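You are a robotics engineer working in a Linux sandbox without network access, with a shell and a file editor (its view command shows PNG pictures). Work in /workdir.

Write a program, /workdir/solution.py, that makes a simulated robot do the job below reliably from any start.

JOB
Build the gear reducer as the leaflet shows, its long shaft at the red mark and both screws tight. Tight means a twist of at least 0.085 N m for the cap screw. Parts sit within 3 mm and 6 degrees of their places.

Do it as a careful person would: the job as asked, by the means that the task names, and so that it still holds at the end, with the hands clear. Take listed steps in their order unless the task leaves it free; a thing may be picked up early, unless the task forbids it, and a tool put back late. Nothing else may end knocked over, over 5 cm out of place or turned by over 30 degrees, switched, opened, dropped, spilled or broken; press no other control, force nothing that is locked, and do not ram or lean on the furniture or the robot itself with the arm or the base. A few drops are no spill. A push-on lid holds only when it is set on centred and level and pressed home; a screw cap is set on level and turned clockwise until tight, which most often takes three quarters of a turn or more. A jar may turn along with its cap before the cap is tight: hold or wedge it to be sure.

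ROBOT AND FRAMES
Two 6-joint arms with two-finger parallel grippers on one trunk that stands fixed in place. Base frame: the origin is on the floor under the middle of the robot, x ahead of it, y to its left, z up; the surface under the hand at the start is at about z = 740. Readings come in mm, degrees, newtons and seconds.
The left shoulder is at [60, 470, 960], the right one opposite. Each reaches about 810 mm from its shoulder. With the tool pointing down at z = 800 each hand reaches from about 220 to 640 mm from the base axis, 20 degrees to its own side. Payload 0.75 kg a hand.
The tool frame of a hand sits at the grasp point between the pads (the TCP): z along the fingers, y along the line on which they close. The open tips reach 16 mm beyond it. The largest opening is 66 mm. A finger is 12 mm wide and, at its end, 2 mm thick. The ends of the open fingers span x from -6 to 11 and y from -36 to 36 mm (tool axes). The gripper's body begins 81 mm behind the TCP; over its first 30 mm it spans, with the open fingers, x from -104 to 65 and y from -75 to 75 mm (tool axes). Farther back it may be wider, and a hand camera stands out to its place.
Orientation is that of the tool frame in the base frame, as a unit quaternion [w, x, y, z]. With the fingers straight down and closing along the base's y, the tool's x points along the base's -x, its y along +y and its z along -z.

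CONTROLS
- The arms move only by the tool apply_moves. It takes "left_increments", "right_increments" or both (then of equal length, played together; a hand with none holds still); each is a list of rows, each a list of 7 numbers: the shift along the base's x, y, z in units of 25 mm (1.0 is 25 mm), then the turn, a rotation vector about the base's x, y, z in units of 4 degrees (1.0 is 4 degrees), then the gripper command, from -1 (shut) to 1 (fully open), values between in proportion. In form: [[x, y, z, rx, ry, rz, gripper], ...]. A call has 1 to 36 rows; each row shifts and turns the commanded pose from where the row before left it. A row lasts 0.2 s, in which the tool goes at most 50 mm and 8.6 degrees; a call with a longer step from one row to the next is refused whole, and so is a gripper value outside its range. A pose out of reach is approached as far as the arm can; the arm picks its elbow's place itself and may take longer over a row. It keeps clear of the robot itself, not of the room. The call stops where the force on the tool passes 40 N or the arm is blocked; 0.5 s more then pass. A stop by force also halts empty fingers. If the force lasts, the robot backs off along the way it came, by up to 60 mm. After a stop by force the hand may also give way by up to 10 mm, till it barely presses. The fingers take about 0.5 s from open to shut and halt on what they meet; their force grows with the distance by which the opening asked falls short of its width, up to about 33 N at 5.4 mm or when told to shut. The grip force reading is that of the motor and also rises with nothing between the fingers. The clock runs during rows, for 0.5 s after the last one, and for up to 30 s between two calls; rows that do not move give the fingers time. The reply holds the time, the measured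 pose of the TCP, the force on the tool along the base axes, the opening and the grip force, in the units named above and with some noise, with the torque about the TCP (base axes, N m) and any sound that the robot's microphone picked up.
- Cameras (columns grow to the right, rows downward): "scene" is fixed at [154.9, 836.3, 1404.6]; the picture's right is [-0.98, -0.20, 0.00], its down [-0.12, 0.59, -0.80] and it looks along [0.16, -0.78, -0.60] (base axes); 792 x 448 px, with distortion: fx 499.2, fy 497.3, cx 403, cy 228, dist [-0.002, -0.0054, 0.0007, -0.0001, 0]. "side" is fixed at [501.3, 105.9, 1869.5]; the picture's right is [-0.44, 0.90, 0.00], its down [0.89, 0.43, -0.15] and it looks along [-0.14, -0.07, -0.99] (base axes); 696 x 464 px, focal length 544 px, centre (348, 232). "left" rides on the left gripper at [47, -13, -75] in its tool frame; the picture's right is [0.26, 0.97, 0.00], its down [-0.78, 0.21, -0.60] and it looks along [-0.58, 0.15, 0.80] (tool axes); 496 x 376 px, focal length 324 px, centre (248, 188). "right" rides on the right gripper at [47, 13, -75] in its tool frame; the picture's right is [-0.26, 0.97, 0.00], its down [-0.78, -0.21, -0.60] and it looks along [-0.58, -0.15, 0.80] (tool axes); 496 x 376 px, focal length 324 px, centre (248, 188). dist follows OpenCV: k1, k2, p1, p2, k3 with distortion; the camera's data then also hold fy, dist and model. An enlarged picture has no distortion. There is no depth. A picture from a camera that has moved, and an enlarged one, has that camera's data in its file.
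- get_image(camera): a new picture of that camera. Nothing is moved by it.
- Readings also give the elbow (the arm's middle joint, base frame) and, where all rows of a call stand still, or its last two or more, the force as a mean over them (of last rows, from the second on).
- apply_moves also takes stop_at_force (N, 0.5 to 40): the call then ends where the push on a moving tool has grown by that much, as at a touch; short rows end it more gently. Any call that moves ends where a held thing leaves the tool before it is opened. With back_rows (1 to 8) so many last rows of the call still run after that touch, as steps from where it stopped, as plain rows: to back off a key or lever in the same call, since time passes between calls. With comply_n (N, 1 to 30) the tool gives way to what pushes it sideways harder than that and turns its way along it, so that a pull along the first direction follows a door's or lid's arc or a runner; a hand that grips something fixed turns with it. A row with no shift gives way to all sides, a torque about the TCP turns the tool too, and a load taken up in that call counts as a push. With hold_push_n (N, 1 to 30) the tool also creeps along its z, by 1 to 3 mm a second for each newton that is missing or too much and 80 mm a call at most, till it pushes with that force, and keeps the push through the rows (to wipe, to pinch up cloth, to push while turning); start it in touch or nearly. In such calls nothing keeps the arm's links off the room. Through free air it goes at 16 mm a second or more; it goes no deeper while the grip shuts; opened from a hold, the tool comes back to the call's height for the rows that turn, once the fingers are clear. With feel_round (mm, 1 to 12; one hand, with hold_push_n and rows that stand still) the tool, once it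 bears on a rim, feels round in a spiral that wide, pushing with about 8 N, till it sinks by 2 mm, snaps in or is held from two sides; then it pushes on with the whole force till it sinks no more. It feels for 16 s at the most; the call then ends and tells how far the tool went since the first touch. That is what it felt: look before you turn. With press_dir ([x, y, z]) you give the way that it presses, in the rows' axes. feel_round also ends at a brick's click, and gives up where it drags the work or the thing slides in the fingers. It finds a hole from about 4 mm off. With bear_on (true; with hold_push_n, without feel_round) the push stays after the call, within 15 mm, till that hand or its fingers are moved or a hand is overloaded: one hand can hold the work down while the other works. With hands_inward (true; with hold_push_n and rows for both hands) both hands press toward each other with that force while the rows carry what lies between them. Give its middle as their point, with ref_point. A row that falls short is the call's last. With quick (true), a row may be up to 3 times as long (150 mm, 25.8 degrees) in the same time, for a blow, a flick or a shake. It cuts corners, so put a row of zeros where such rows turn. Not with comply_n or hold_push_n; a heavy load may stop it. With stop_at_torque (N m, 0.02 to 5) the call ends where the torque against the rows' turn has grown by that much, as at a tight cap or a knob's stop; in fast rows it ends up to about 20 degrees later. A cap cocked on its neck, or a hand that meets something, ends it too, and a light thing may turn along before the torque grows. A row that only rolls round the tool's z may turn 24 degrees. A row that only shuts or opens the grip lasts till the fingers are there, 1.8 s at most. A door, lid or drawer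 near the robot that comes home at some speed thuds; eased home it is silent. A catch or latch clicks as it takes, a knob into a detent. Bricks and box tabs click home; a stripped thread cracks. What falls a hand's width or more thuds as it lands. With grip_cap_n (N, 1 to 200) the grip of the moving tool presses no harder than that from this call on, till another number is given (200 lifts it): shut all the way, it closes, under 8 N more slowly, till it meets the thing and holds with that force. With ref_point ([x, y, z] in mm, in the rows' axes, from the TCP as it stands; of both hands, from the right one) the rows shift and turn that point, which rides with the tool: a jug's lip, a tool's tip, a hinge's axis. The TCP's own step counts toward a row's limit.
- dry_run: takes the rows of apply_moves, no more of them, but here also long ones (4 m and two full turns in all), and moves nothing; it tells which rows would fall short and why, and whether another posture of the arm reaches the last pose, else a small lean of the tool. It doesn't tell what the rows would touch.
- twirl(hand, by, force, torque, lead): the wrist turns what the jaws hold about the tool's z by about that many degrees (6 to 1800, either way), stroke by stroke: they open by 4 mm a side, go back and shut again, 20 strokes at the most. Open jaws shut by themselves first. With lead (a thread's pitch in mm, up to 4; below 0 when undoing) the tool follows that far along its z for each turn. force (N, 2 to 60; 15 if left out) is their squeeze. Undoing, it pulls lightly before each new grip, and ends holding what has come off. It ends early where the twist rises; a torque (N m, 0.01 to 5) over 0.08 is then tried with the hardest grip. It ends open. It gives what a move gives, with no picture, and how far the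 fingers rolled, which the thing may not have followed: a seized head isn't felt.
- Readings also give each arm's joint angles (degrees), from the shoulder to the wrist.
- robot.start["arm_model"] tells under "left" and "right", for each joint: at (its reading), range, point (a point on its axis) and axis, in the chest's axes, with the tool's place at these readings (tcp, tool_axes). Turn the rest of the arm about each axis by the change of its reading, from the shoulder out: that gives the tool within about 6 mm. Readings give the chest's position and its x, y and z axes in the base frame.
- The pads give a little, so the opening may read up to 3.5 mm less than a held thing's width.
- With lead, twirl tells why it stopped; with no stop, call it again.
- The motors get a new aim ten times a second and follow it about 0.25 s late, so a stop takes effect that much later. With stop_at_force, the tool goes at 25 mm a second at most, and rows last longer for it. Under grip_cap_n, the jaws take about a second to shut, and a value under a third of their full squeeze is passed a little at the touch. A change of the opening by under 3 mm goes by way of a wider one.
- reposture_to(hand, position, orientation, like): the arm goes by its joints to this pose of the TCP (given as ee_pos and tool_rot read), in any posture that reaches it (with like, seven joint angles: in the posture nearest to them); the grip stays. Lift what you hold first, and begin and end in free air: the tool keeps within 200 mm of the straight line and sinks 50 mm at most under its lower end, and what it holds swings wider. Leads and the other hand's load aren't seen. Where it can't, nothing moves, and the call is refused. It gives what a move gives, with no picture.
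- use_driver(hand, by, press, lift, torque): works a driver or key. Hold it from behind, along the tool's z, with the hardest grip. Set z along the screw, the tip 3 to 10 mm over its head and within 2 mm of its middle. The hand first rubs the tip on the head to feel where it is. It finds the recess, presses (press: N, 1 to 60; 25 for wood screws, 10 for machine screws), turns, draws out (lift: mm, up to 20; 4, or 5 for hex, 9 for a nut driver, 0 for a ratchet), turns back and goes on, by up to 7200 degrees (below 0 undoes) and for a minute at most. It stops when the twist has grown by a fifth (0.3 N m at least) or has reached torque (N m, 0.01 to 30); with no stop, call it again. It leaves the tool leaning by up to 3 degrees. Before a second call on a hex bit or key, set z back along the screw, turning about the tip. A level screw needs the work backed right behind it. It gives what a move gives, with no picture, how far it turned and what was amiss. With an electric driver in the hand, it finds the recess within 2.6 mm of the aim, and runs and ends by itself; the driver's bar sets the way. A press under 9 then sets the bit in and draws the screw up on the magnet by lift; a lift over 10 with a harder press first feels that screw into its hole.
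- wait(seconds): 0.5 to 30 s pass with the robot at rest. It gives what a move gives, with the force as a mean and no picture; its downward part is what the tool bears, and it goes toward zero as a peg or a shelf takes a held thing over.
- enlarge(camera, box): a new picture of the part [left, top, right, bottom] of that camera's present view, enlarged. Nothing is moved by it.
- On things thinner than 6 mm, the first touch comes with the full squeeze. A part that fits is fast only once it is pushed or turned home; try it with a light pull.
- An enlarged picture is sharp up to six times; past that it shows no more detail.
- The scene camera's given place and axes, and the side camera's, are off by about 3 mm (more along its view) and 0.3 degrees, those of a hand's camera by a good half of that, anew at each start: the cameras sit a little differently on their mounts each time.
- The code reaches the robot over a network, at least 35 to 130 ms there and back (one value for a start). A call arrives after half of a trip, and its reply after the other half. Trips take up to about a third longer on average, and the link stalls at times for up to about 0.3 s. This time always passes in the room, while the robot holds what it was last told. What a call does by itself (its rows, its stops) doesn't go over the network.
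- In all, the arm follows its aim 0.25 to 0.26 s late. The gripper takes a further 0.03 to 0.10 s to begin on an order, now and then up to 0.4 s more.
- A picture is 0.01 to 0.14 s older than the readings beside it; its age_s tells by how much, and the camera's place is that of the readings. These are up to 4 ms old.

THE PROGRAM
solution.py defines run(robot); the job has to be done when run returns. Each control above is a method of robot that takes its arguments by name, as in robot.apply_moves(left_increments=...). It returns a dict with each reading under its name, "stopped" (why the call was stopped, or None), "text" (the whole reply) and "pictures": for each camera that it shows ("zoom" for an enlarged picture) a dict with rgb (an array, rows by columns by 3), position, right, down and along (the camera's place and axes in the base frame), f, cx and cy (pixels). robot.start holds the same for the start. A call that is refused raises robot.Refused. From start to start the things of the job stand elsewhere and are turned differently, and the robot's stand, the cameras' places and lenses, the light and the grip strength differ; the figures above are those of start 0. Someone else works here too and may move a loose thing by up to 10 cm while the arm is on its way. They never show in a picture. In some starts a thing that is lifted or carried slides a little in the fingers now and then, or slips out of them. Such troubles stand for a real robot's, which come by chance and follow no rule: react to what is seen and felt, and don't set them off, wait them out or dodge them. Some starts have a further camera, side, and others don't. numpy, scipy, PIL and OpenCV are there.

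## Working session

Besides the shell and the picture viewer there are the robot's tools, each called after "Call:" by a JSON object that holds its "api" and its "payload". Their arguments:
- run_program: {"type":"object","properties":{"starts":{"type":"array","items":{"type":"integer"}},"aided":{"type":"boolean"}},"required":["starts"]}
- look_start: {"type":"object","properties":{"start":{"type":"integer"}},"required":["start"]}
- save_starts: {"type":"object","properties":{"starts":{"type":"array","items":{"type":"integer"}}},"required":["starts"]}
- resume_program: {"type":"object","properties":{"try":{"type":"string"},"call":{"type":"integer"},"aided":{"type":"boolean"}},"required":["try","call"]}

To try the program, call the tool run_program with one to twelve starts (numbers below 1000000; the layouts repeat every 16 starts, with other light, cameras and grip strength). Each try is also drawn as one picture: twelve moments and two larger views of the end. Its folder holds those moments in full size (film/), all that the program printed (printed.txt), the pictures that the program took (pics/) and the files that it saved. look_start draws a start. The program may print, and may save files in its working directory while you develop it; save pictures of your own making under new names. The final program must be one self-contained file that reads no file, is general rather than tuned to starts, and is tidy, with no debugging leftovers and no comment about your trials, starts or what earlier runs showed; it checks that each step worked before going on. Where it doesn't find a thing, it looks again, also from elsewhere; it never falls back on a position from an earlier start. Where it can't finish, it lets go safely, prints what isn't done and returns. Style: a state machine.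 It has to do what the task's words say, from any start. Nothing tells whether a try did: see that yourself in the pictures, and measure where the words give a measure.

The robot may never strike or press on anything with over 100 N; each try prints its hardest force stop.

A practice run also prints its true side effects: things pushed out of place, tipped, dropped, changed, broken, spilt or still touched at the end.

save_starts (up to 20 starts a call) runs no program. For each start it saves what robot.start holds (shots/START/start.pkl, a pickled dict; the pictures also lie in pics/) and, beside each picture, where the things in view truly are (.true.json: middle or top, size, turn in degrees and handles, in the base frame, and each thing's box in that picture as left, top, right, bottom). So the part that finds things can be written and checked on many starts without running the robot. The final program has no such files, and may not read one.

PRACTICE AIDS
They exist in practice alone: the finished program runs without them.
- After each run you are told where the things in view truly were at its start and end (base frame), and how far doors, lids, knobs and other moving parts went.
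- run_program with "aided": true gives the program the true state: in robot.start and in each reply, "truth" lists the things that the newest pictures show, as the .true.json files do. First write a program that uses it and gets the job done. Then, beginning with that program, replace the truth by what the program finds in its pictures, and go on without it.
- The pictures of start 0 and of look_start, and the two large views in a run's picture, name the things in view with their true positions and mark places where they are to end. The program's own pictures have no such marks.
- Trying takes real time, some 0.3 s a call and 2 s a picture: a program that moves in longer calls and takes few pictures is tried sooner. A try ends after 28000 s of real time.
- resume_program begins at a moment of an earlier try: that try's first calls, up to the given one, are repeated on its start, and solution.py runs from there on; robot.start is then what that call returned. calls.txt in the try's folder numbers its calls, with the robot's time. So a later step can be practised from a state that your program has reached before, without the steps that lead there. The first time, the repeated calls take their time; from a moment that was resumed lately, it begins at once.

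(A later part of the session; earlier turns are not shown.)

View /tmp/a.png

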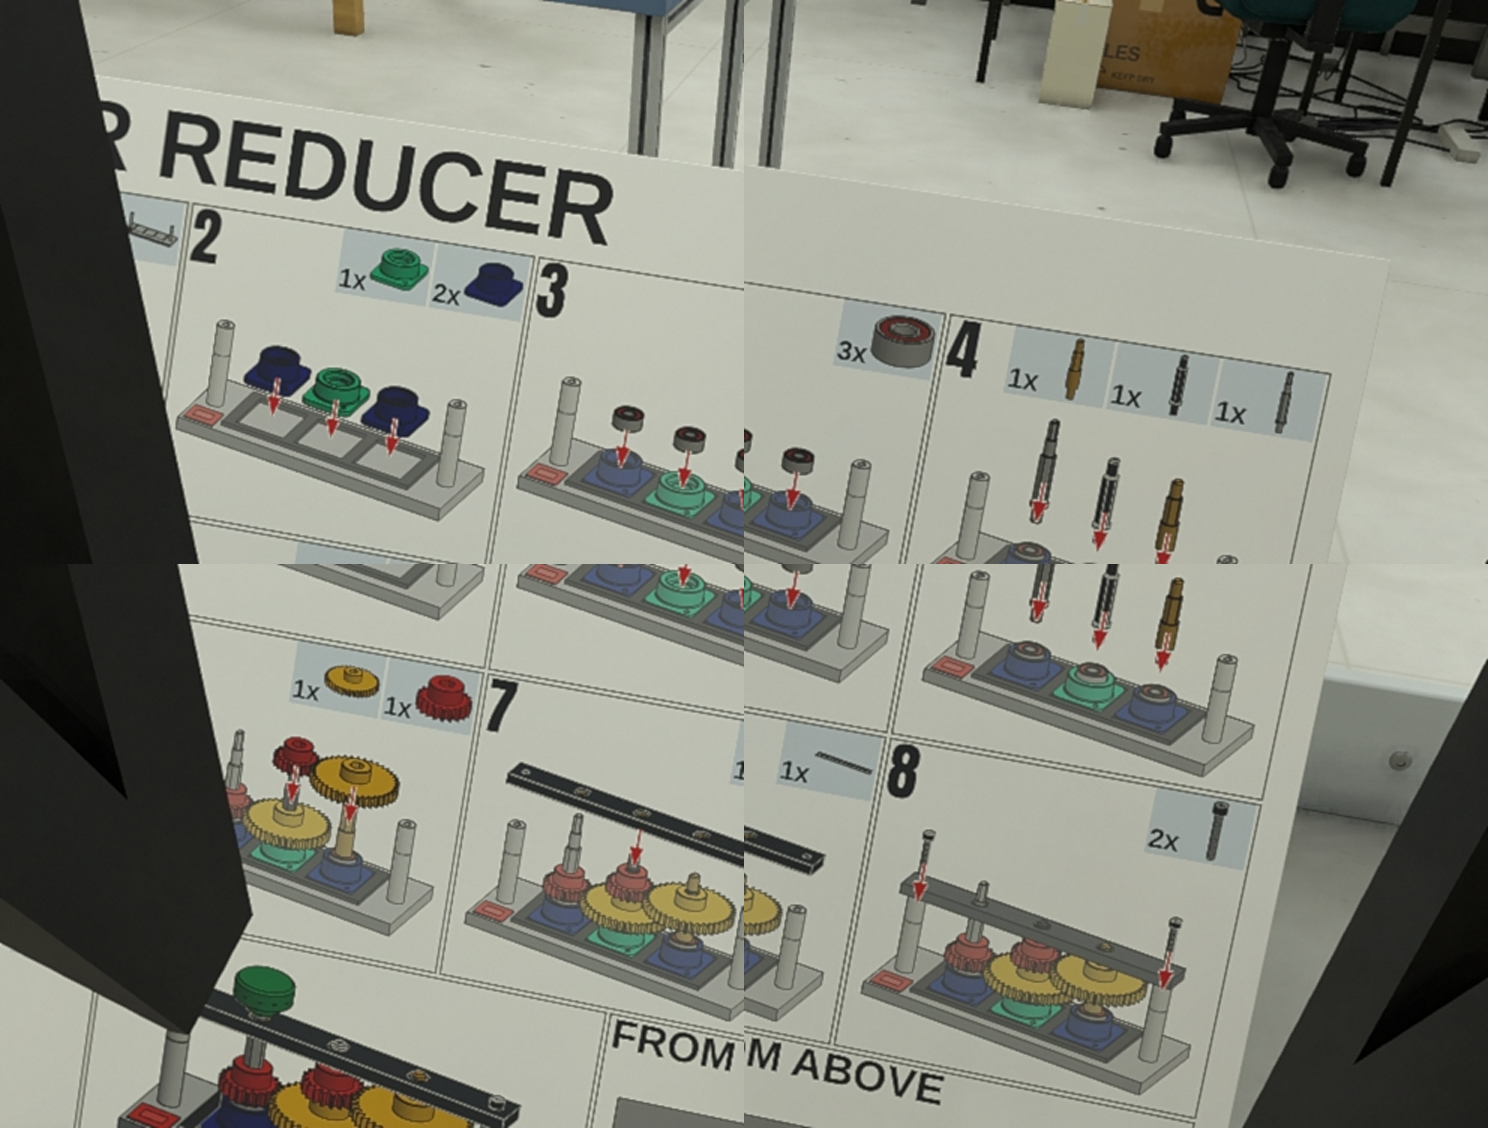

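View /tmp/b.png

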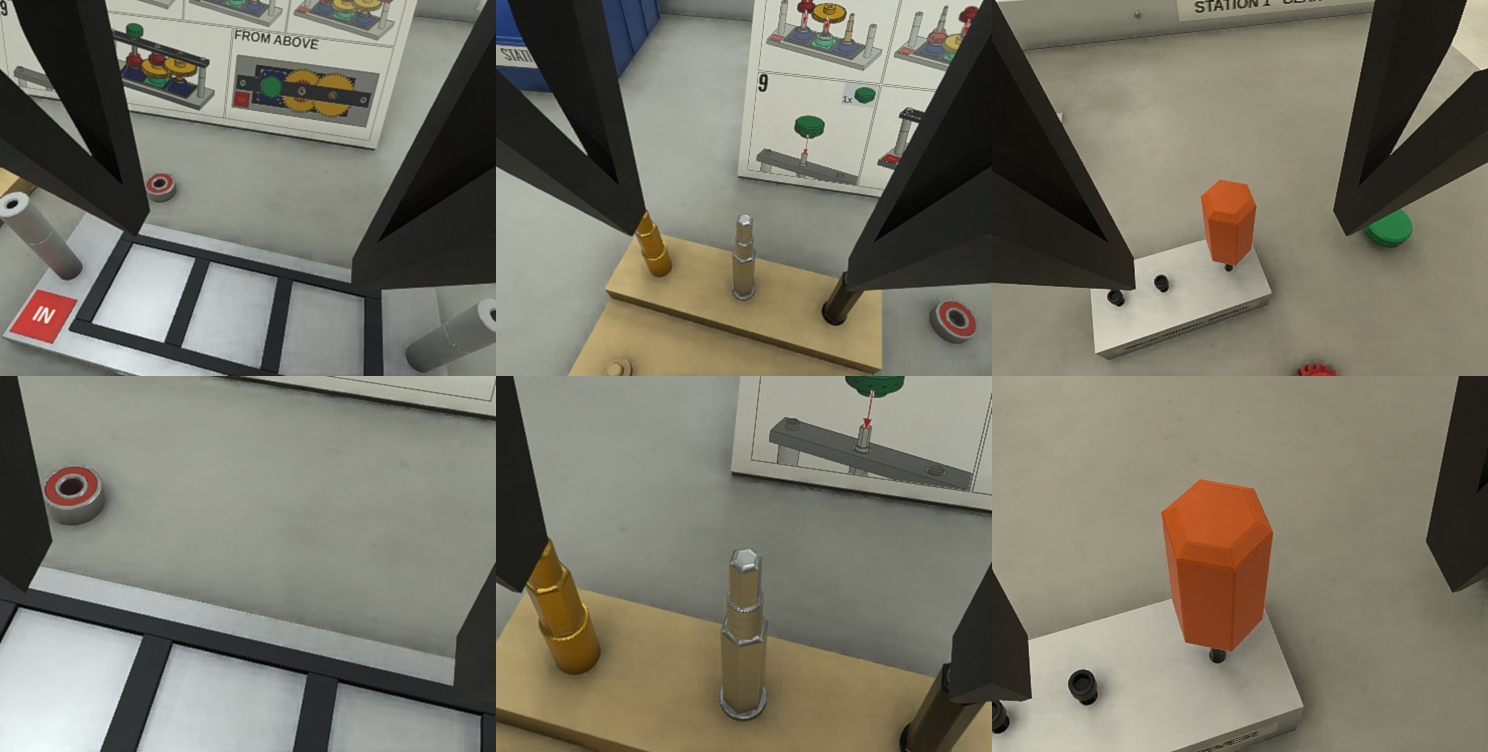

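```bash
cd /workdir; cat > /tmp/e.py <<'E'
import pickle, json, numpy as np
from scipy.optimize import least_squares
from scipy.spatial.transform import Rotation as Rot
np.set_printoptions(suppress=True,precision=1,linewidth=150)
def pts(t):
    c=np.array(t['centre']);z0,z1=t['foot_top_z'];n=t['name']
    a=np.linspace(0,2*np.pi,72)
    def ring(r,z): return np.c_[c[0]+r*np.cos(a),c[1]+r*np.sin(a),np.full_like(a,z)]
    s=np.array(t['size'])/2
    R=Rot.from_euler('z',t['yaw'],degrees=True).as_matrix()
    return np.array([[i,j,k] for i in(-1,1) for j in (-1,1) for k in (-1,1)])*s@R.T+c
for s in range(16):
    d=pickle.load(open(f'shots/{s}/start.pkl','rb'))
    for h in ('left','right'):
        p=d['pictures'][h]; T=json.load(open(f'shots/{s}/pics/000_{h}.true.json'))['things']
        T=[t for t in T if t['box'][0]>1 and t['box'][1]>1 and t['box'][2]<494 and t['box'][3]<374 and t['name'] not in('reducer base','bridge bar')]
        if len(T)<4: continue
        R0=np.c_[p['right'],p['down'],p['along']]
        tcp=np.array(d[h+'_ee_pos'])
        def f(x):
            dR=Rot.from_rotvec(x[:3],degrees=True).as_matrix()
            R=dR@R0; c=tcp+x[3:]+dR@(p['position']-tcp); o=[]
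            for t in T:
                q=(pts(t)-c)@R; u=q[:,:2]/q[:,2:]*p['f']+[p['cx'],p['cy']]
                o+=list((u.min(0)+u.max(0))/2-(np.array(t['box'][:2])+t['box'][2:])/2)
            return np.array(o)
        r=least_squares(f,np.zeros(6),loss='soft_l1')
        print(s,h,len(T),r.x,'rms',f(r.x).std().round(2),'raw',np.abs(f(np.zeros(6))).mean().round(1))
E
python3 /tmp/e.py
```

```text
Traceback (most recent call last):
  File "/tmp/e.py", line 16, in <module>
    T=[t for t in T if t['box'][0]>1 and t['box'][1]>1 and t['box'][2]<494 and t['box'][3]<374 and t['name'] not in('reducer base','bridge bar')]
                       ~^^^^^^^
KeyError: 'box'
```

```bash
cd /workdir; sed -i "s/T=\[t for t in T if t\['box'\]/T=[t for t in T if 'box' in t and t['box']/" /tmp/e.py; python3 /tmp/e.py
```

```text
0 left 5 [-5.3  1.7 -3.2 26.6 10.8 22. ] rms 0.79 raw 19.4
1 left 8 [ 0.2  2.7 -2.5 14.5 -5.3  6.4] rms 1.18 raw 6.5
1 right 4 [  0.6  -5.9   1.6 -22.5   9.7  -9.8] rms 0.8 raw 12.1
2 left 9 [ 3.4  2.   0.5  1.3  7.  -1.6] rms 1.42 raw 12.5
3 left 8 [-3.7  3.8  1.3  9.5 -1.5  2.6] rms 1.12 raw 14.1
4 left 9 [ 0.9  1.7 -1.6  5.6  6.   1. ] rms 1.32 raw 3.2
4 right 5 [  3.7  -1.5   0.5 -16.2   5.2   1.4] rms 3.61 raw 15.9
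5 left 8 [  3.   -0.1  -1.9  10.4 -10.7  -8. ] rms 1.44 raw 7.0
6 left 6 [-2.4 -2.2 -1.5 -3.4  3.9 12.2] rms 0.68 raw 9.9
7 left 6 [ -0.8  -0.4  -4.2 -12.1  -0.5   2.8] rms 0.99 raw 8.9
8 left 6 [ -0.2  -0.5  -1.   -7.8 -18.4  -5.5] rms 1.37 raw 11.2
9 left 4 [  3.5  -4.5  -0.5 -11.3   3.1  -5.5] rms 0.11 raw 13.8
10 left 5 [-1.3  1.4  1.4  6.6 -0.4 11.1] rms 1.01 raw 3.2
11 left 6 [ 2.7  1.   1.5  6.4 -7.5 13.1] rms 2.51 raw 8.8
11 right 4 [  5.6  -4.    8.5 -38.6 -40.8  14.9] rms 2.28 raw 6.4
12 left 6 [ -0.   -1.4   3.  -13.4  -0.3  -4.7] rms 2.85 raw 9.6
13 left 7 [  2.1  -1.2  -0.5 -17.    0.3  -4.4] rms 0.71 raw 6.5
13 right 4 [-3.   2.1  2.9  3.2  6.3  2. ] rms 0.46 raw 5.1
14 left 5 [ 2.4  0.8 -0.7 -1.5  1.2 -6.9] rms 0.72 raw 5.9
15 left 5 [  3.   -6.1  -0.3 -11.1  -8.1  -1.8] rms 0.64 raw 11.1
15 right 4 [  9.6  -5.1   4.2 -46.5 -39.   -6.5] rms 6.05 raw 15.5
```

```bash
cd /workdir; mkdir -p dev; cat > dev/explore.py <<'E'
import numpy as np, pickle, time
from scipy.spatial.transform import Rotation as Rot
LOG=[]
def quat(q): return Rot.from_quat([q[1],q[2],q[3],q[0]]).as_matrix()
DOWN=np.diag([-1.,1,-1])
def Rz(a): return Rot.from_euler('z',a,degrees=True).as_matrix()
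def Ry(a): return Rot.from_euler('y',a,degrees=True).as_matrix()
def Rx(a): return Rot.from_euler('x',a,degrees=True).as_matrix()
class R:
    def __init__(s,robot): s.robot=robot; s.r=robot.start; s.g={'left':1,'right':1}; s.verbose=False
    def pose(s,h): return np.array(s.r[h+'_ee_pos']),quat(s.r[h+'_tool_rot'])
    def rel(s,h,d,rv=(0,0,0),n=None,still=0,**k):
        d=np.array(d,float);rv=np.array(rv,float)
        n=n or int(max(1,np.ceil(np.linalg.norm(d)/40),np.ceil(np.linalg.norm(rv)/8)))
        rows=[list(d/25/n)+list(rv/4/n)+[s.g[h]]]*n+[[0]*6+[s.g[h]]]*still
        s.r=s.robot.apply_moves(**{h+'_increments':rows},**k)
        if s.verbose or s.r['stopped']: print('rel',h,d.round(1),rv.round(1),'->',s.r[h+'_ee_pos'],(Rot.from_matrix(s.pose(h)[1]@DOWN.T).as_rotvec(degrees=True)).round(2),s.r[h+'_wrist_force'],s.r['stopped'])
    def go(s,h,p,Rm=DOWN,it=1):
        for i in range(it):
            p0,R0=s.pose(h)
            s.rel(h,np.array(p)-p0,Rot.from_matrix(Rm@R0.T).as_rotvec(degrees=True),still=1)
    def pic(s,h,box=None,tag=''):
        r=s.robot.get_image(camera=h) if box is None else s.robot.enlarge(camera=h,box=[float(b) for b in box])
        p=list(r['pictures'].values())[0]
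        LOG.append(dict(cam=h,tag=tag,box=box,read={k:v for k,v in s.r.items() if k not in('pictures',)},pic=p))
        return p
    def zoom(s,h,p,X,size,tag=''):
        q=(np.array(X)-p['position'])@np.c_[p['right'],p['down'],p['along']]
        u=q[:2]/q[2]*p['f']+[p['cx'],p['cy']]; w=size/q[2]*p['f']/2
        H,W=p['rgb'].shape[:2]
        return s.pic(h,[max(0,u[0]-w*W/H),max(0,u[1]-w),min(W,u[0]+w*W/H),min(H,u[1]+w)],tag)
    def aim(s,h,X,dist,yaw=0,tilt=0,roll=0):
        Rm=Rz(yaw)@Ry(-tilt)@Rx(roll)@DOWN
        cam=np.array([47,-13 if h=='left' else 13,-75.]); al=np.array([-.5,.15 if h=='left' else -.15,.85])
        p=np.array(X)-Rm@(cam+al*dist)
        s.go(h,p,Rm); return p
def save(): pickle.dump(LOG,open('log.pkl','wb'))
E
cat dev/explore.py - > solution.py <<'E'
def run(robot):
    a=R(robot)
    try:
        print(open('/workdir/dev/explore.py').read()[:20])
    except Exception as e: print(e)
    B=[397,48,750]
    a.go('right',[300,-350,1000])
    for h,sg in (('left',1),('right',-1)):
        for yaw,tilt,roll,dist in [(0,0,0,300),(0,-25,0,300),(0,-25,0,260),(-40*sg,-15,0,300),(-80*sg,-10,0,300),(-110*sg,-10,0,300),(-60*sg,10,0,350),(0,10,0,380),(30*sg,-10,0,300),(60*sg,-10,0,300),(0,-20,20,320),(0,-20,-20,320),(0,0,0,300)]:
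            p=a.aim(h,B,dist,yaw,tilt,roll)
            print(h,yaw,tilt,roll,p.round(),a.pose(h)[0],a.r[h+'_joint angles'])
            a.pic(h,tag='base')
        a.go(h,[300,350*sg,1000])
    s=robot.start['pictures']['scene']
    a.zoom('scene',s,[397,48,780],260,'base')
    a.zoom('scene',s,[476,334,790],150,'shafts')
    a.zoom('scene',s,[280,49,755],200,'bar')
    a.zoom('scene',s,[505,-220,800],220,'driver')
    a.zoom('side',robot.start['pictures']['side'],[397,48,750],260,'base')
    save()
E
```

```text
(no output)
```

Call:
{"api": "run_program", "payload": {"starts": [0]}}

```text
start 0: the program ran to its end; ended at 53 s after 60 calls; force stops 0; side effects: none; picture: runs/004_start0/film.png
truly, at the start (base frame, mm): reducer base middle [397.0, 48.0, 786.0], turned -92.0 degrees; flanged housing middle [269.0, 377.0, 751.0], turned 168.0 degrees; ball bearing middle [337.0, 408.0, 746.0], turned -133.0 degrees; long shaft middle [476.0, 334.0, 795.0], turned -95.0 degrees; flanged housing middle [241.0, 300.0, 750.0], turned 171.0 degrees; ball bearing middle [492.0, 135.0, 746.0], turned -131.0 degrees; short shaft middle [470.0, 275.0, 786.0], turned -95.0 degrees; flanged housing middle [331.0, 263.0, 751.0], turned 75.0 degrees; ball bearing middle [486.0, 191.0, 746.0], turned 55.0 degrees; stepped shaft middle [481.0, 394.0, 786.0], turned -95.0 degrees; small gear middle [280.0, -126.0, 751.0], turned -110.0 degrees; large gear middle [266.0, -237.0, 751.0], turned 5.0 degrees; small gear middle [424.0, -252.0, 751.0], turned -36.0 degrees; large gear middle [327.0, -361.0, 751.0], turned 73.0 degrees; bridge bar middle [280.0, 49.0, 757.0], turned -97.0 degrees; hand wheel middle [535.0, -365.0, 751.0], turned 106.0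 degrees
truly, at the end (base frame, mm): reducer base middle [397.0, 48.0, 786.0], turned -92.0 degrees; flanged housing middle [269.0, 377.0, 751.0], turned 168.0 degrees; ball bearing middle [337.0, 408.0, 746.0], turned -133.0 degrees; long shaft middle [476.0, 334.0, 795.0], turned -95.0 degrees; flanged housing middle [241.0, 300.0, 750.0], turned 171.0 degrees; ball bearing middle [492.0, 135.0, 746.0], turned -131.0 degrees; short shaft middle [470.0, 275.0, 786.0], turned -95.0 degrees; flanged housing middle [331.0, 263.0, 751.0], turned 75.0 degrees; ball bearing middle [486.0, 191.0, 746.0], turned 55.0 degrees; stepped shaft middle [481.0, 394.0, 786.0], turned -95.0 degrees; small gear middle [280.0, -126.0, 751.0], turned -110.0 degrees; large gear middle [266.0, -237.0, 751.0], turned 5.0 degrees; small gear middle [424.0, -252.0, 751.0], turned -36.0 degrees; large gear middle [327.0, -361.0, 751.0], turned 73.0 degrees; bridge bar middle [280.0, 49.0, 757.0], turned -97.0 degrees; hand wheel middle [535.0, -365.0, 751.0], turned 106.0 degrees
import numpy as np, 
left 0 0 0 [294.  16. 930.] [294.   20.  929.1] [62.6, 32.8, 0.0, 67.0, -0.1, 80.6, 62.4]
left 0 -25 0 [380.  16. 957.] [355.4  15.8 942.9] [51.7, 60.4, 0.0, 15.0, 16.0, 116.0, 57.9]
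left 0 -25 0 [383.  22. 917.] [356.8  15.8 945.2] [51.4, 60.6, 0.0, 14.1, 16.6, 116.3, 57.8]
left -40 -15 0 [336.  57. 951.] [338.3  58.3 942. ] [53.9, 44.1, 0.0, 46.1, 5.3, 105.8, 14.9]
left -80 -10 0 [353. 112. 945.] [352.4 109.9 947.1] [52.3, 29.4, 0.0, 69.9, -3.1, 89.9, -28.0]
left -110 -10 0 [391. 125. 945.] [389.6 124.  945.5] [49.5, 29.3, 0.0, 70.2, -7.5, 85.6, -59.9]
left -60 10 0 [280. 171. 947.] [283.3 172.9 953.5] [53.5, -0.1, 0.0, 111.6, -0.9, 58.9, -5.5]
left 0 10 0 [213.   4. 969.] [212.1   6.9 971.4] [76.3, 25.6, 0.0, 71.6, -11.0, 81.5, 77.3]
left 30 -10 0 [352. -15. 945.] [353.  -15.  943.4] [55.7, 50.8, 0.0, 32.1, 9.2, 97.6, 87.3]
left 60 -10 0 [390. -29. 945.] [377.  -25.6 943.4] [54.2, 59.9, 0.0, 14.4, 9.6, 102.8, 108.9]
left 0 -20 20 [350. -52. 951.] [376.1 -24.5 927.9] [54.2, 60.3, 0.0, 16.6, 9.6, 101.9, 108.3]
left 0 -20 -20 [358.  82. 974.] [360.9  80.2 982.3] [40.7, 27.4, 0.0, 70.9, 30.0, 84.4, 41.1]
left 0 0 0 [294.  16. 930.] [287.8  20.9 937.4] [63.1, 31.2, 0.0, 68.2, -0.1, 80.2, 61.8]
right 0 0 0 [294.  80. 930.] [295.8  62.  929. ] [66.3, 61.2, 0.0, 14.2, -0.5, 104.7, 66.2]
right 0 -25 0 [380.  80. 957.] [295.8  62.2 928.9] [66.3, 61.3, 0.0, 13.9, -0.5, 104.8, 66.2]
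right 0 -25 0 [383.  74. 917.] [295.6  62.3 928.9] [66.3, 61.2, 0.0, 14.1, -0.4, 104.6, 66.2]
right 40 -15 0 [336.  39. 951.] [297.   59.5 922.9] [65.9, 60.9, 0.0, 15.9, 0.1, 104.1, 65.0]
right 80 -10 0 [353. -16. 945.] [351.  -15.8 947.6] [58.1, 59.5, 0.0, 14.5, -2.2, 116.8, -22.7]
right 110 -10 0 [391. -29. 945.] [391.4 -29.5 936.1] [55.7, 54.0, 0.0, 27.5, -7.5, 105.3, -56.2]
right 60 10 0 [280. -75. 947.] [282.1 -75.6 953.8] [61.6, 14.4, 0.0, 92.1, -2.5, 64.2, 2.8]
right 0 10 0 [213.  92. 969.] [216.7  83.5 974.2] [78.1, 55.2, 0.0, 17.9, -11.5, 104.7, 70.8]
right -30 -10 0 [352. 111. 945.] [217.1  83.9 973.7] [78.0, 56.0, 0.0, 16.3, -11.5, 105.5, 71.2]
right -60 -10 0 [390. 125. 945.] [217.2  84.1 972.4] [78.0, 56.7, 0.0, 15.2, -11.5, 106.0, 71.6]
right 0 -20 20 [358.  14. 974.] [364.1   9.6 974.5] [48.1, 44.3, 0.0, 42.4, 28.1, 90.5, 54.3]
right 0 -20 -20 [350. 148. 951.] [360.   26.8 969.9] [50.1, 57.3, 0.0, 17.8, 27.0, 103.7, 60.9]
right 0 0 0 [294.  80. 930.] [330.6  46.1 957.2] [56.9, 59.0, 0.0, 14.5, 16.6, 104.5, 63.1]
```

```bash
cd /workdir; cat > dev/mont.py <<'E'
import sys,pickle,cv2,numpy as np
def mont(ims,cols,out='/tmp/a.png',s=1.0,labels=None):
    H=max(i.shape[0] for i in ims);W=max(i.shape[1] for i in ims)
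    rows=(len(ims)+cols-1)//cols
    m=np.zeros((rows*H,cols*W,3),np.uint8)
    for k,i in enumerate(ims):
        i=i.copy()
        if labels: cv2.putText(i,str(labels[k]),(4,18),0,0.6,(0,255,255),2)
        m[k//cols*H:k//cols*H+i.shape[0],k%cols*W:k%cols*W+i.shape[1]]=i
    if s!=1: m=cv2.resize(m,None,fx=s,fy=s,interpolation=cv2.INTER_AREA if s<1 else cv2.INTER_CUBIC)
    cv2.imwrite(out,m[:,:,::-1])
if __name__=='__main__':
    L=pickle.load(open(sys.argv[1],'rb')); idx=list(eval(sys.argv[2]))
    mont([L[i]['pic']['rgb'] for i in idx],int(sys.argv[3]),sys.argv[5] if len(sys.argv)>5 else '/tmp/a.png',float(sys.argv[4]),idx)
E
d=$(ls -d runs/* | tail -1); echo $d; head -3 $d/printed.txt; python3 dev/mont.py $d/log.pkl "range(13)" 5 0.6; python3 dev/mont.py $d/log.pkl "[26,27,28,29]" 2 1 /tmp/b.png
```

```text
runs/004_start0
import numpy as np, 
left 0 0 0 [294.  16. 930.] [294.   20.  929.1] [62.6, 32.8, 0.0, 67.0, -0.1, 80.6, 62.4]
left 0 -25 0 [380.  16. 957.] [355.4  15.8 942.9] [51.7, 60.4, 0.0, 15.0, 16.0, 116.0, 57.9]
```

View /tmp/a.png

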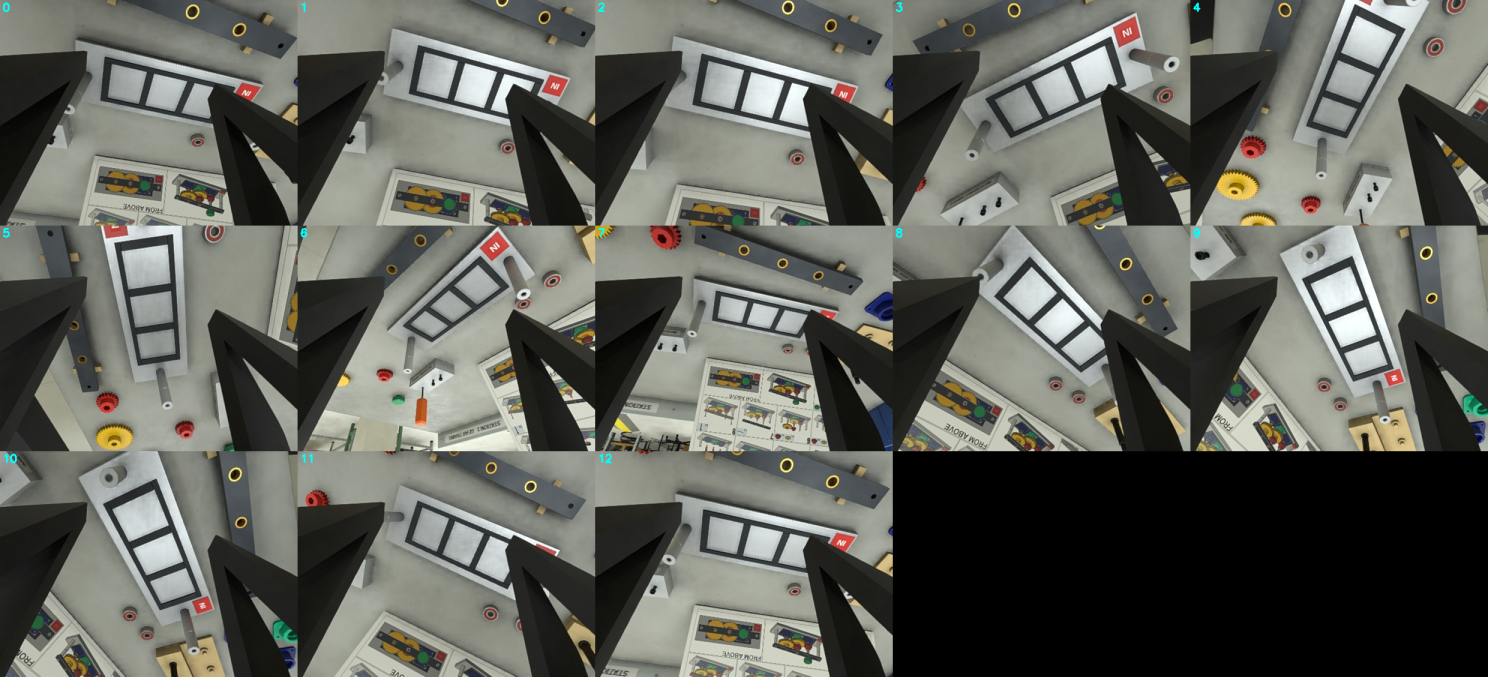

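View /tmp/b.png

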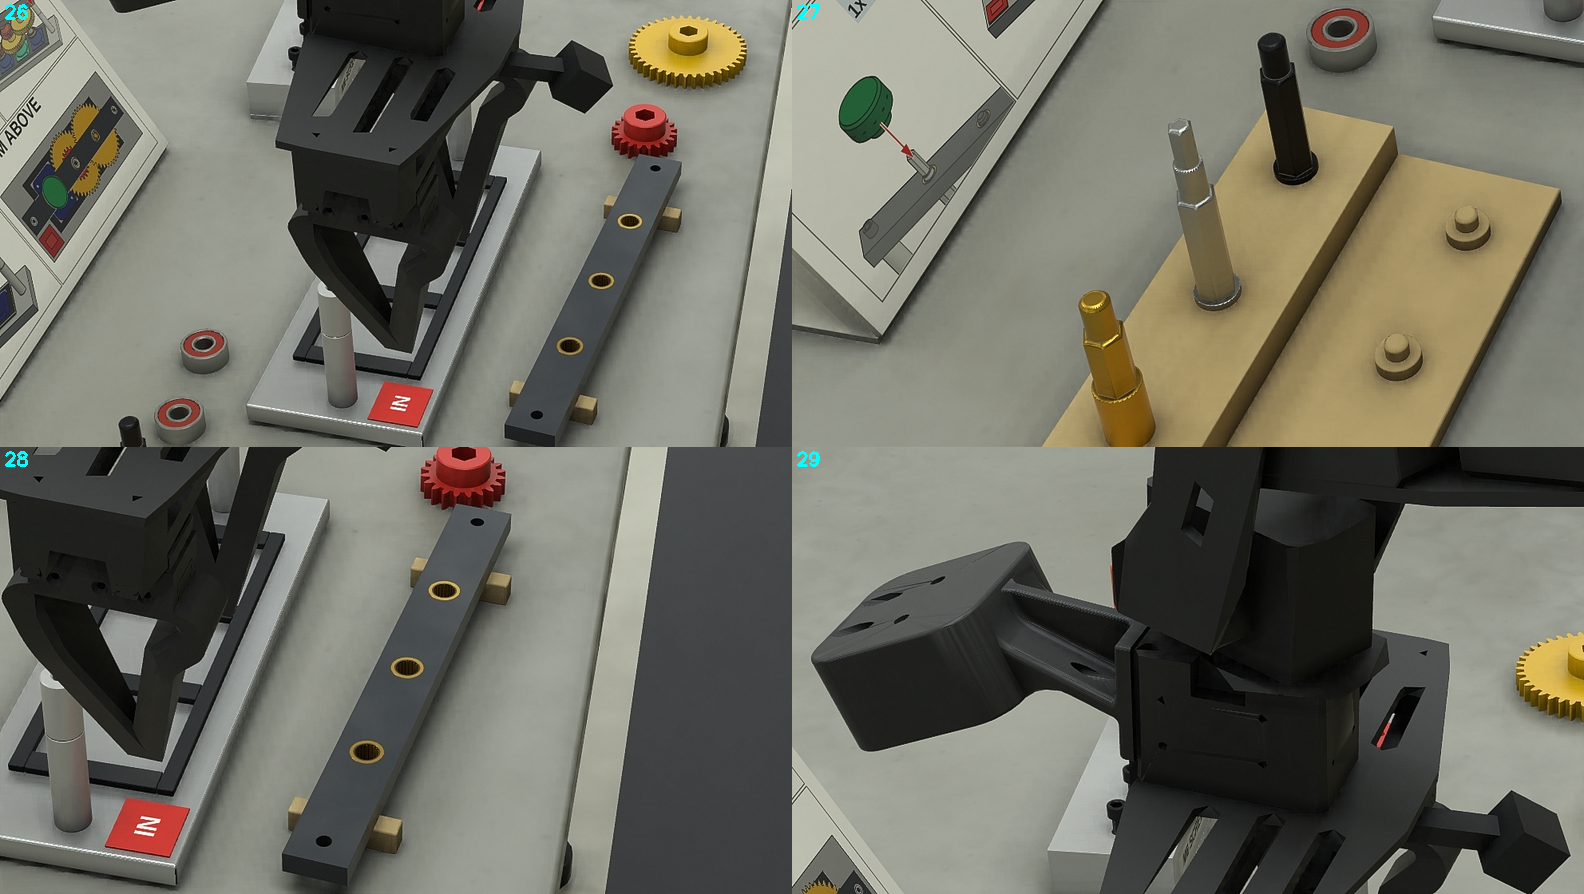

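```bash
cd /workdir; python3 -c "
import pickle, numpy as np, json, glob
np.set_printoptions(suppress=True,precision=1,linewidth=170)
for s in range(16):
    d=pickle.load(open(f'shots/{s}/start.pkl','rb'))
    T={}
    for f in glob.glob(f'shots/{s}/pics/*.true.json'):
        for t in json.load(open(f))['things']: T[(t['name'],tuple(t['centre']))]=t
    b=[t for t in T.values() if t['name']=='reducer base'][0]
    u=np.array([np.cos(np.radians(b['yaw'])),np.sin(np.radians(b['yaw']))]); u*=np.sign(u[1])
    o=[]
    for h in ('left','right'):
        m=d['arm_model'][h]; P=np.array(m['point']); sh=P[1]
        o.append((sh,[int(np.linalg.norm(np.array(b['centre'][:2])+k*u-sh[:2])) for k in (115,60,0,-60,-115)]))
    far=max((min(np.linalg.norm(np.array(t['centre'][:2])-x[0][:2]) for x in o).round(),t['name']) for t in T.values())
    print(s,o[0][0],o[0][1],o[1][0],o[1][1],far)
print(np.linalg.norm(P[3]-P[1]),np.linalg.norm(P[5]-P[3]),np.linalg.norm(P[5]-m['tcp']))
"
```

```text
0 [ 60. 470.   0.] [458, 496, 540, 586, 631] [  60. -470.    0.] [718, 670, 617, 567, 522] (np.float64(547.0), 'ball bearing')
1 [ 60. 470.   0.] [601, 632, 670, 711, 751] [  60. -470.    0.] [794, 753, 709, 669, 634] (np.float64(670.0), 'reducer base')
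2 [ 60. 470.   0.] [507, 540, 580, 623, 665] [  60. -470.    0.] [732, 684, 633, 583, 539] (np.float64(605.0), 'ball bearing')
3 [ 60. 470.   0.] [610, 633, 663, 696, 730] [  60. -470.    0.] [755, 706, 654, 604, 559] (np.float64(655.0), 'reducer base')
4 [ 60. 470.   0.] [544, 588, 639, 691, 740] [  60. -470.    0.] [789, 759, 730, 704, 685] (np.float64(693.0), 'ball bearing')
5 [ 60. 470.   0.] [546, 590, 640, 691, 740] [  60. -470.    0.] [757, 723, 689, 659, 636] (np.float64(640.0), 'reducer base')
6 [ 60. 470.   0.] [581, 619, 664, 711, 756] [  60. -470.    0.] [672, 628, 583, 540, 504] (np.float64(584.0), 'ball bearing')
7 [ 60. 470.   0.] [661, 702, 749, 798, 844] [  60. -470.    0.] [636, 598, 560, 526, 499] (np.float64(659.0), 'ball bearing')
8 [ 60. 470.   0.] [537, 568, 605, 646, 687] [  60. -470.    0.] [762, 716, 666, 618, 577] (np.float64(616.0), 'ball bearing')
9 [ 60. 470.   0.] [687, 705, 729, 757, 786] [  60. -470.    0.] [626, 574, 517, 461, 410] (np.float64(604.0), 'ball bearing')
10 [ 60. 470.   0.] [451, 491, 538, 588, 635] [  60. -470.    0.] [758, 715, 669, 626, 589] (np.float64(579.0), 'ball bearing')
11 [ 60. 470.   0.] [606, 651, 702, 755, 804] [  60. -470.    0.] [573, 531, 488, 449, 417] (np.float64(653.0), 'ball bearing')
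12 [ 60. 470.   0.] [569, 595, 627, 664, 700] [  60. -470.    0.] [704, 653, 598, 545, 497] (np.float64(599.0), 'reducer base')
13 [ 60. 470.   0.] [456, 490, 532, 576, 619] [  60. -470.    0.] [738, 688, 635, 583, 537] (np.float64(673.0), 'hand wheel')
14 [ 60. 470.   0.] [588, 621, 661, 703, 744] [  60. -470.    0.] [753, 710, 665, 622, 586] (np.float64(661.0), 'reducer base')
15 [ 60. 470.   0.] [608, 648, 694, 742, 787] [  60. -470.    0.] [709, 671, 632, 596, 567] (np.float64(633.0), 'ball bearing')
305.8570417695169 300.0492292941277 199.81684113207277
```

```bash
cd /workdir; cat dev/explore.py - > solution.py <<'E'
def run(robot):
    a=R(robot)
    def look(h,X,size,tag,dist=170,yaw=0,tilt=0,z=None):
        a.aim(h,X,dist,yaw,tilt)
        p=a.pic(h,tag=tag)
        a.zoom(h,p,X,size,tag)
    a.go('right',[300,-300,1000])
    look('left',[331,263,752],90,'blue',160,0,-10)
    look('left',[241,300,752],90,'green',160,0,-10)
    look('left',[337,408,746],60,'bearing',150,0,-10)
    a.go('left',[300,300,950])
    look('left',[476,334,795],120,'shafts',220,0,15)
    a.go('left',[300,300,950])
    look('right',[266,-237,752],110,'large',170,0,-10)
    look('right',[424,-252,752],70,'small',170,0,0)
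    a.go('right',[400,-350,950])
    look('right',[535,-365,752],70,'wheel',170,0,15)
    a.go('right',[350,-300,980])
    look('right',[510,-200,800],170,'driver',260,0,15)
    a.go('right',[300,-300,1000])
    a.go('left',[401,163,900],it=2)
    a.pic('left',tag='post')
    a.verbose=True
    a.go('left',[401,163,825],it=2)
    a.pic('left',tag='post')
    a.g['left']=-1
    a.rel('left',[0,0,0],still=4); print(a.r['left_opening'],a.r['left_gripper_force'])
    a.pic('left',tag='post')
    for i in range(6): a.rel('left',[0,5,0],still=2)
    a.rel('left',[0,40,0],n=8,still=2)
    a.pic('left',tag='post')
    a.g['left']=1
    a.rel('left',[0,0,0],still=4)
    a.rel('left',[0,0,100])
    save()
E
```

```text
(no output)
```

Call:
{"api": "run_program", "payload": {"starts": [0]}}

```text
start 0: the program ran to its end; ended at 46 s after 48 calls; force stops 1, the hardest at 40 N; side effects: none; picture: runs/005_start0/film.png
truly, at the start (base frame, mm): reducer base middle [397.0, 48.0, 786.0], turned -92.0 degrees; flanged housing middle [269.0, 377.0, 751.0], turned 168.0 degrees; ball bearing middle [337.0, 408.0, 746.0], turned -133.0 degrees; long shaft middle [476.0, 334.0, 795.0], turned -95.0 degrees; flanged housing middle [241.0, 300.0, 750.0], turned 171.0 degrees; ball bearing middle [492.0, 135.0, 746.0], turned -131.0 degrees; short shaft middle [470.0, 275.0, 786.0], turned -95.0 degrees; flanged housing middle [331.0, 263.0, 751.0], turned 75.0 degrees; ball bearing middle [486.0, 191.0, 746.0], turned 55.0 degrees; stepped shaft middle [481.0, 394.0, 786.0], turned -95.0 degrees; small gear middle [280.0, -126.0, 751.0], turned -110.0 degrees; large gear middle [266.0, -237.0, 751.0], turned 5.0 degrees; small gear middle [424.0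, -252.0, 751.0], turned -36.0 degrees; large gear middle [327.0, -361.0, 751.0], turned 73.0 degrees; bridge bar middle [280.0, 49.0, 757.0], turned -97.0 degrees; hand wheel middle [535.0, -365.0, 751.0], turned 106.0 degrees
truly, at the end (base frame, mm): reducer base middle [386.0, 80.0, 786.0], turned -88.0 degrees; flanged housing middle [269.0, 377.0, 751.0], turned 168.0 degrees; ball bearing middle [337.0, 408.0, 746.0], turned -133.0 degrees; long shaft middle [476.0, 334.0, 795.0], turned -95.0 degrees; flanged housing middle [241.0, 300.0, 750.0], turned 171.0 degrees; ball bearing middle [492.0, 135.0, 746.0], turned -131.0 degrees; short shaft middle [470.0, 275.0, 786.0], turned -95.0 degrees; flanged housing middle [331.0, 263.0, 751.0], turned 75.0 degrees; ball bearing middle [486.0, 191.0, 746.0], turned 55.0 degrees; stepped shaft middle [481.0, 394.0, 786.0], turned -95.0 degrees; small gear middle [280.0, -126.0, 751.0], turned -110.0 degrees; large gear middle [266.0, -237.0, 751.0], turned 5.0 degrees; small gear middle [424.0, -252.0, 751.0], turned -36.0 degrees; large gear middle [327.0, -361.0, 751.0], turned 73.0 degrees; bridge bar middle [280.0, 49.0, 757.0], turned -97.0 degrees; hand wheel middle [535.0, -365.0, 751.0], turned 106.0 degrees
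rel left [ -0.2   0.2 -74.7] [ 0.1 -0.1 -0.2] -> [403.5, 160.9, 830.1] [-0.46 -0.46  0.23] [0.8, 0.0, 2.0] None
rel left [-2.5  2.1 -5.1] [ 0.5  0.5 -0.2] -> [401.3, 163.1, 824.3] [-0.11 -0.11 -0.11] [1.1, -0.7, 1.6] None
rel left [0. 0. 0.] [0. 0. 0.] -> [405.4, 174.2, 821.7] [0.57 0.34 1.03] [-3.6, 7.0, 5.0] None
14.9 33.0
rel left [0. 5. 0.] [0. 0. 0.] -> [405.3, 174.3, 821.7] [0.46 0.34 1.15] [3.7, -1.9, 4.9] None
rel left [0. 5. 0.] [0. 0. 0.] -> [405.3, 174.5, 821.6] [ 0.11 -0.11  1.15] [6.4, -5.4, 3.8] None
rel left [0. 5. 0.] [0. 0. 0.] -> [405.1, 174.6, 821.5] [-0.34 -0.46  1.03] [10.8, -11.3, 0.5] None
rel left [0. 5. 0.] [0. 0. 0.] -> [405.0, 174.7, 821.5] [-0.69 -0.8   0.8 ] [13.7, -14.5, -1.6] None
rel left [0. 5. 0.] [0. 0. 0.] -> [402.2, 177.0, 821.5] [-0.92 -0.69  0.57] [13.2, -14.3, -1.7] None
rel left [0. 5. 0.] [0. 0. 0.] -> [399.8, 178.5, 821.6] [-1.03 -0.69  0.23] [11.5, -16.6, -2.6] None
rel left [ 0. 40.  0.] [0. 0. 0.] -> [386.5, 202.9, 821.6] [-1.37 -0.11 -2.75] [5.5, -20.5, -1.6] None
rel left [0. 0. 0.] [0. 0. 0.] -> [395.2, 227.0, 818.9] [ 0.    0.69 -1.03] [0.3, -5.1, -2.9] None
rel left [  0.   0. 100.] [0. 0. 0.] -> [391.5, 229.6, 853.7] [ 0.92  1.72 -1.03] [0.0, 0.3, 1.6] stopped in row 3 (left hand): the force on the tool passed its limit at 40 N (the readings are from after the stop); the commanded pose is now the measured one
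```

```bash
cd /workdir; d=$(ls -d runs/* | tail -1); echo $d; python3 dev/mont.py $d/log.pkl "list(range(1,16,2))+[16,17,18,19]" 3 1
```

```text
runs/005_start0
```

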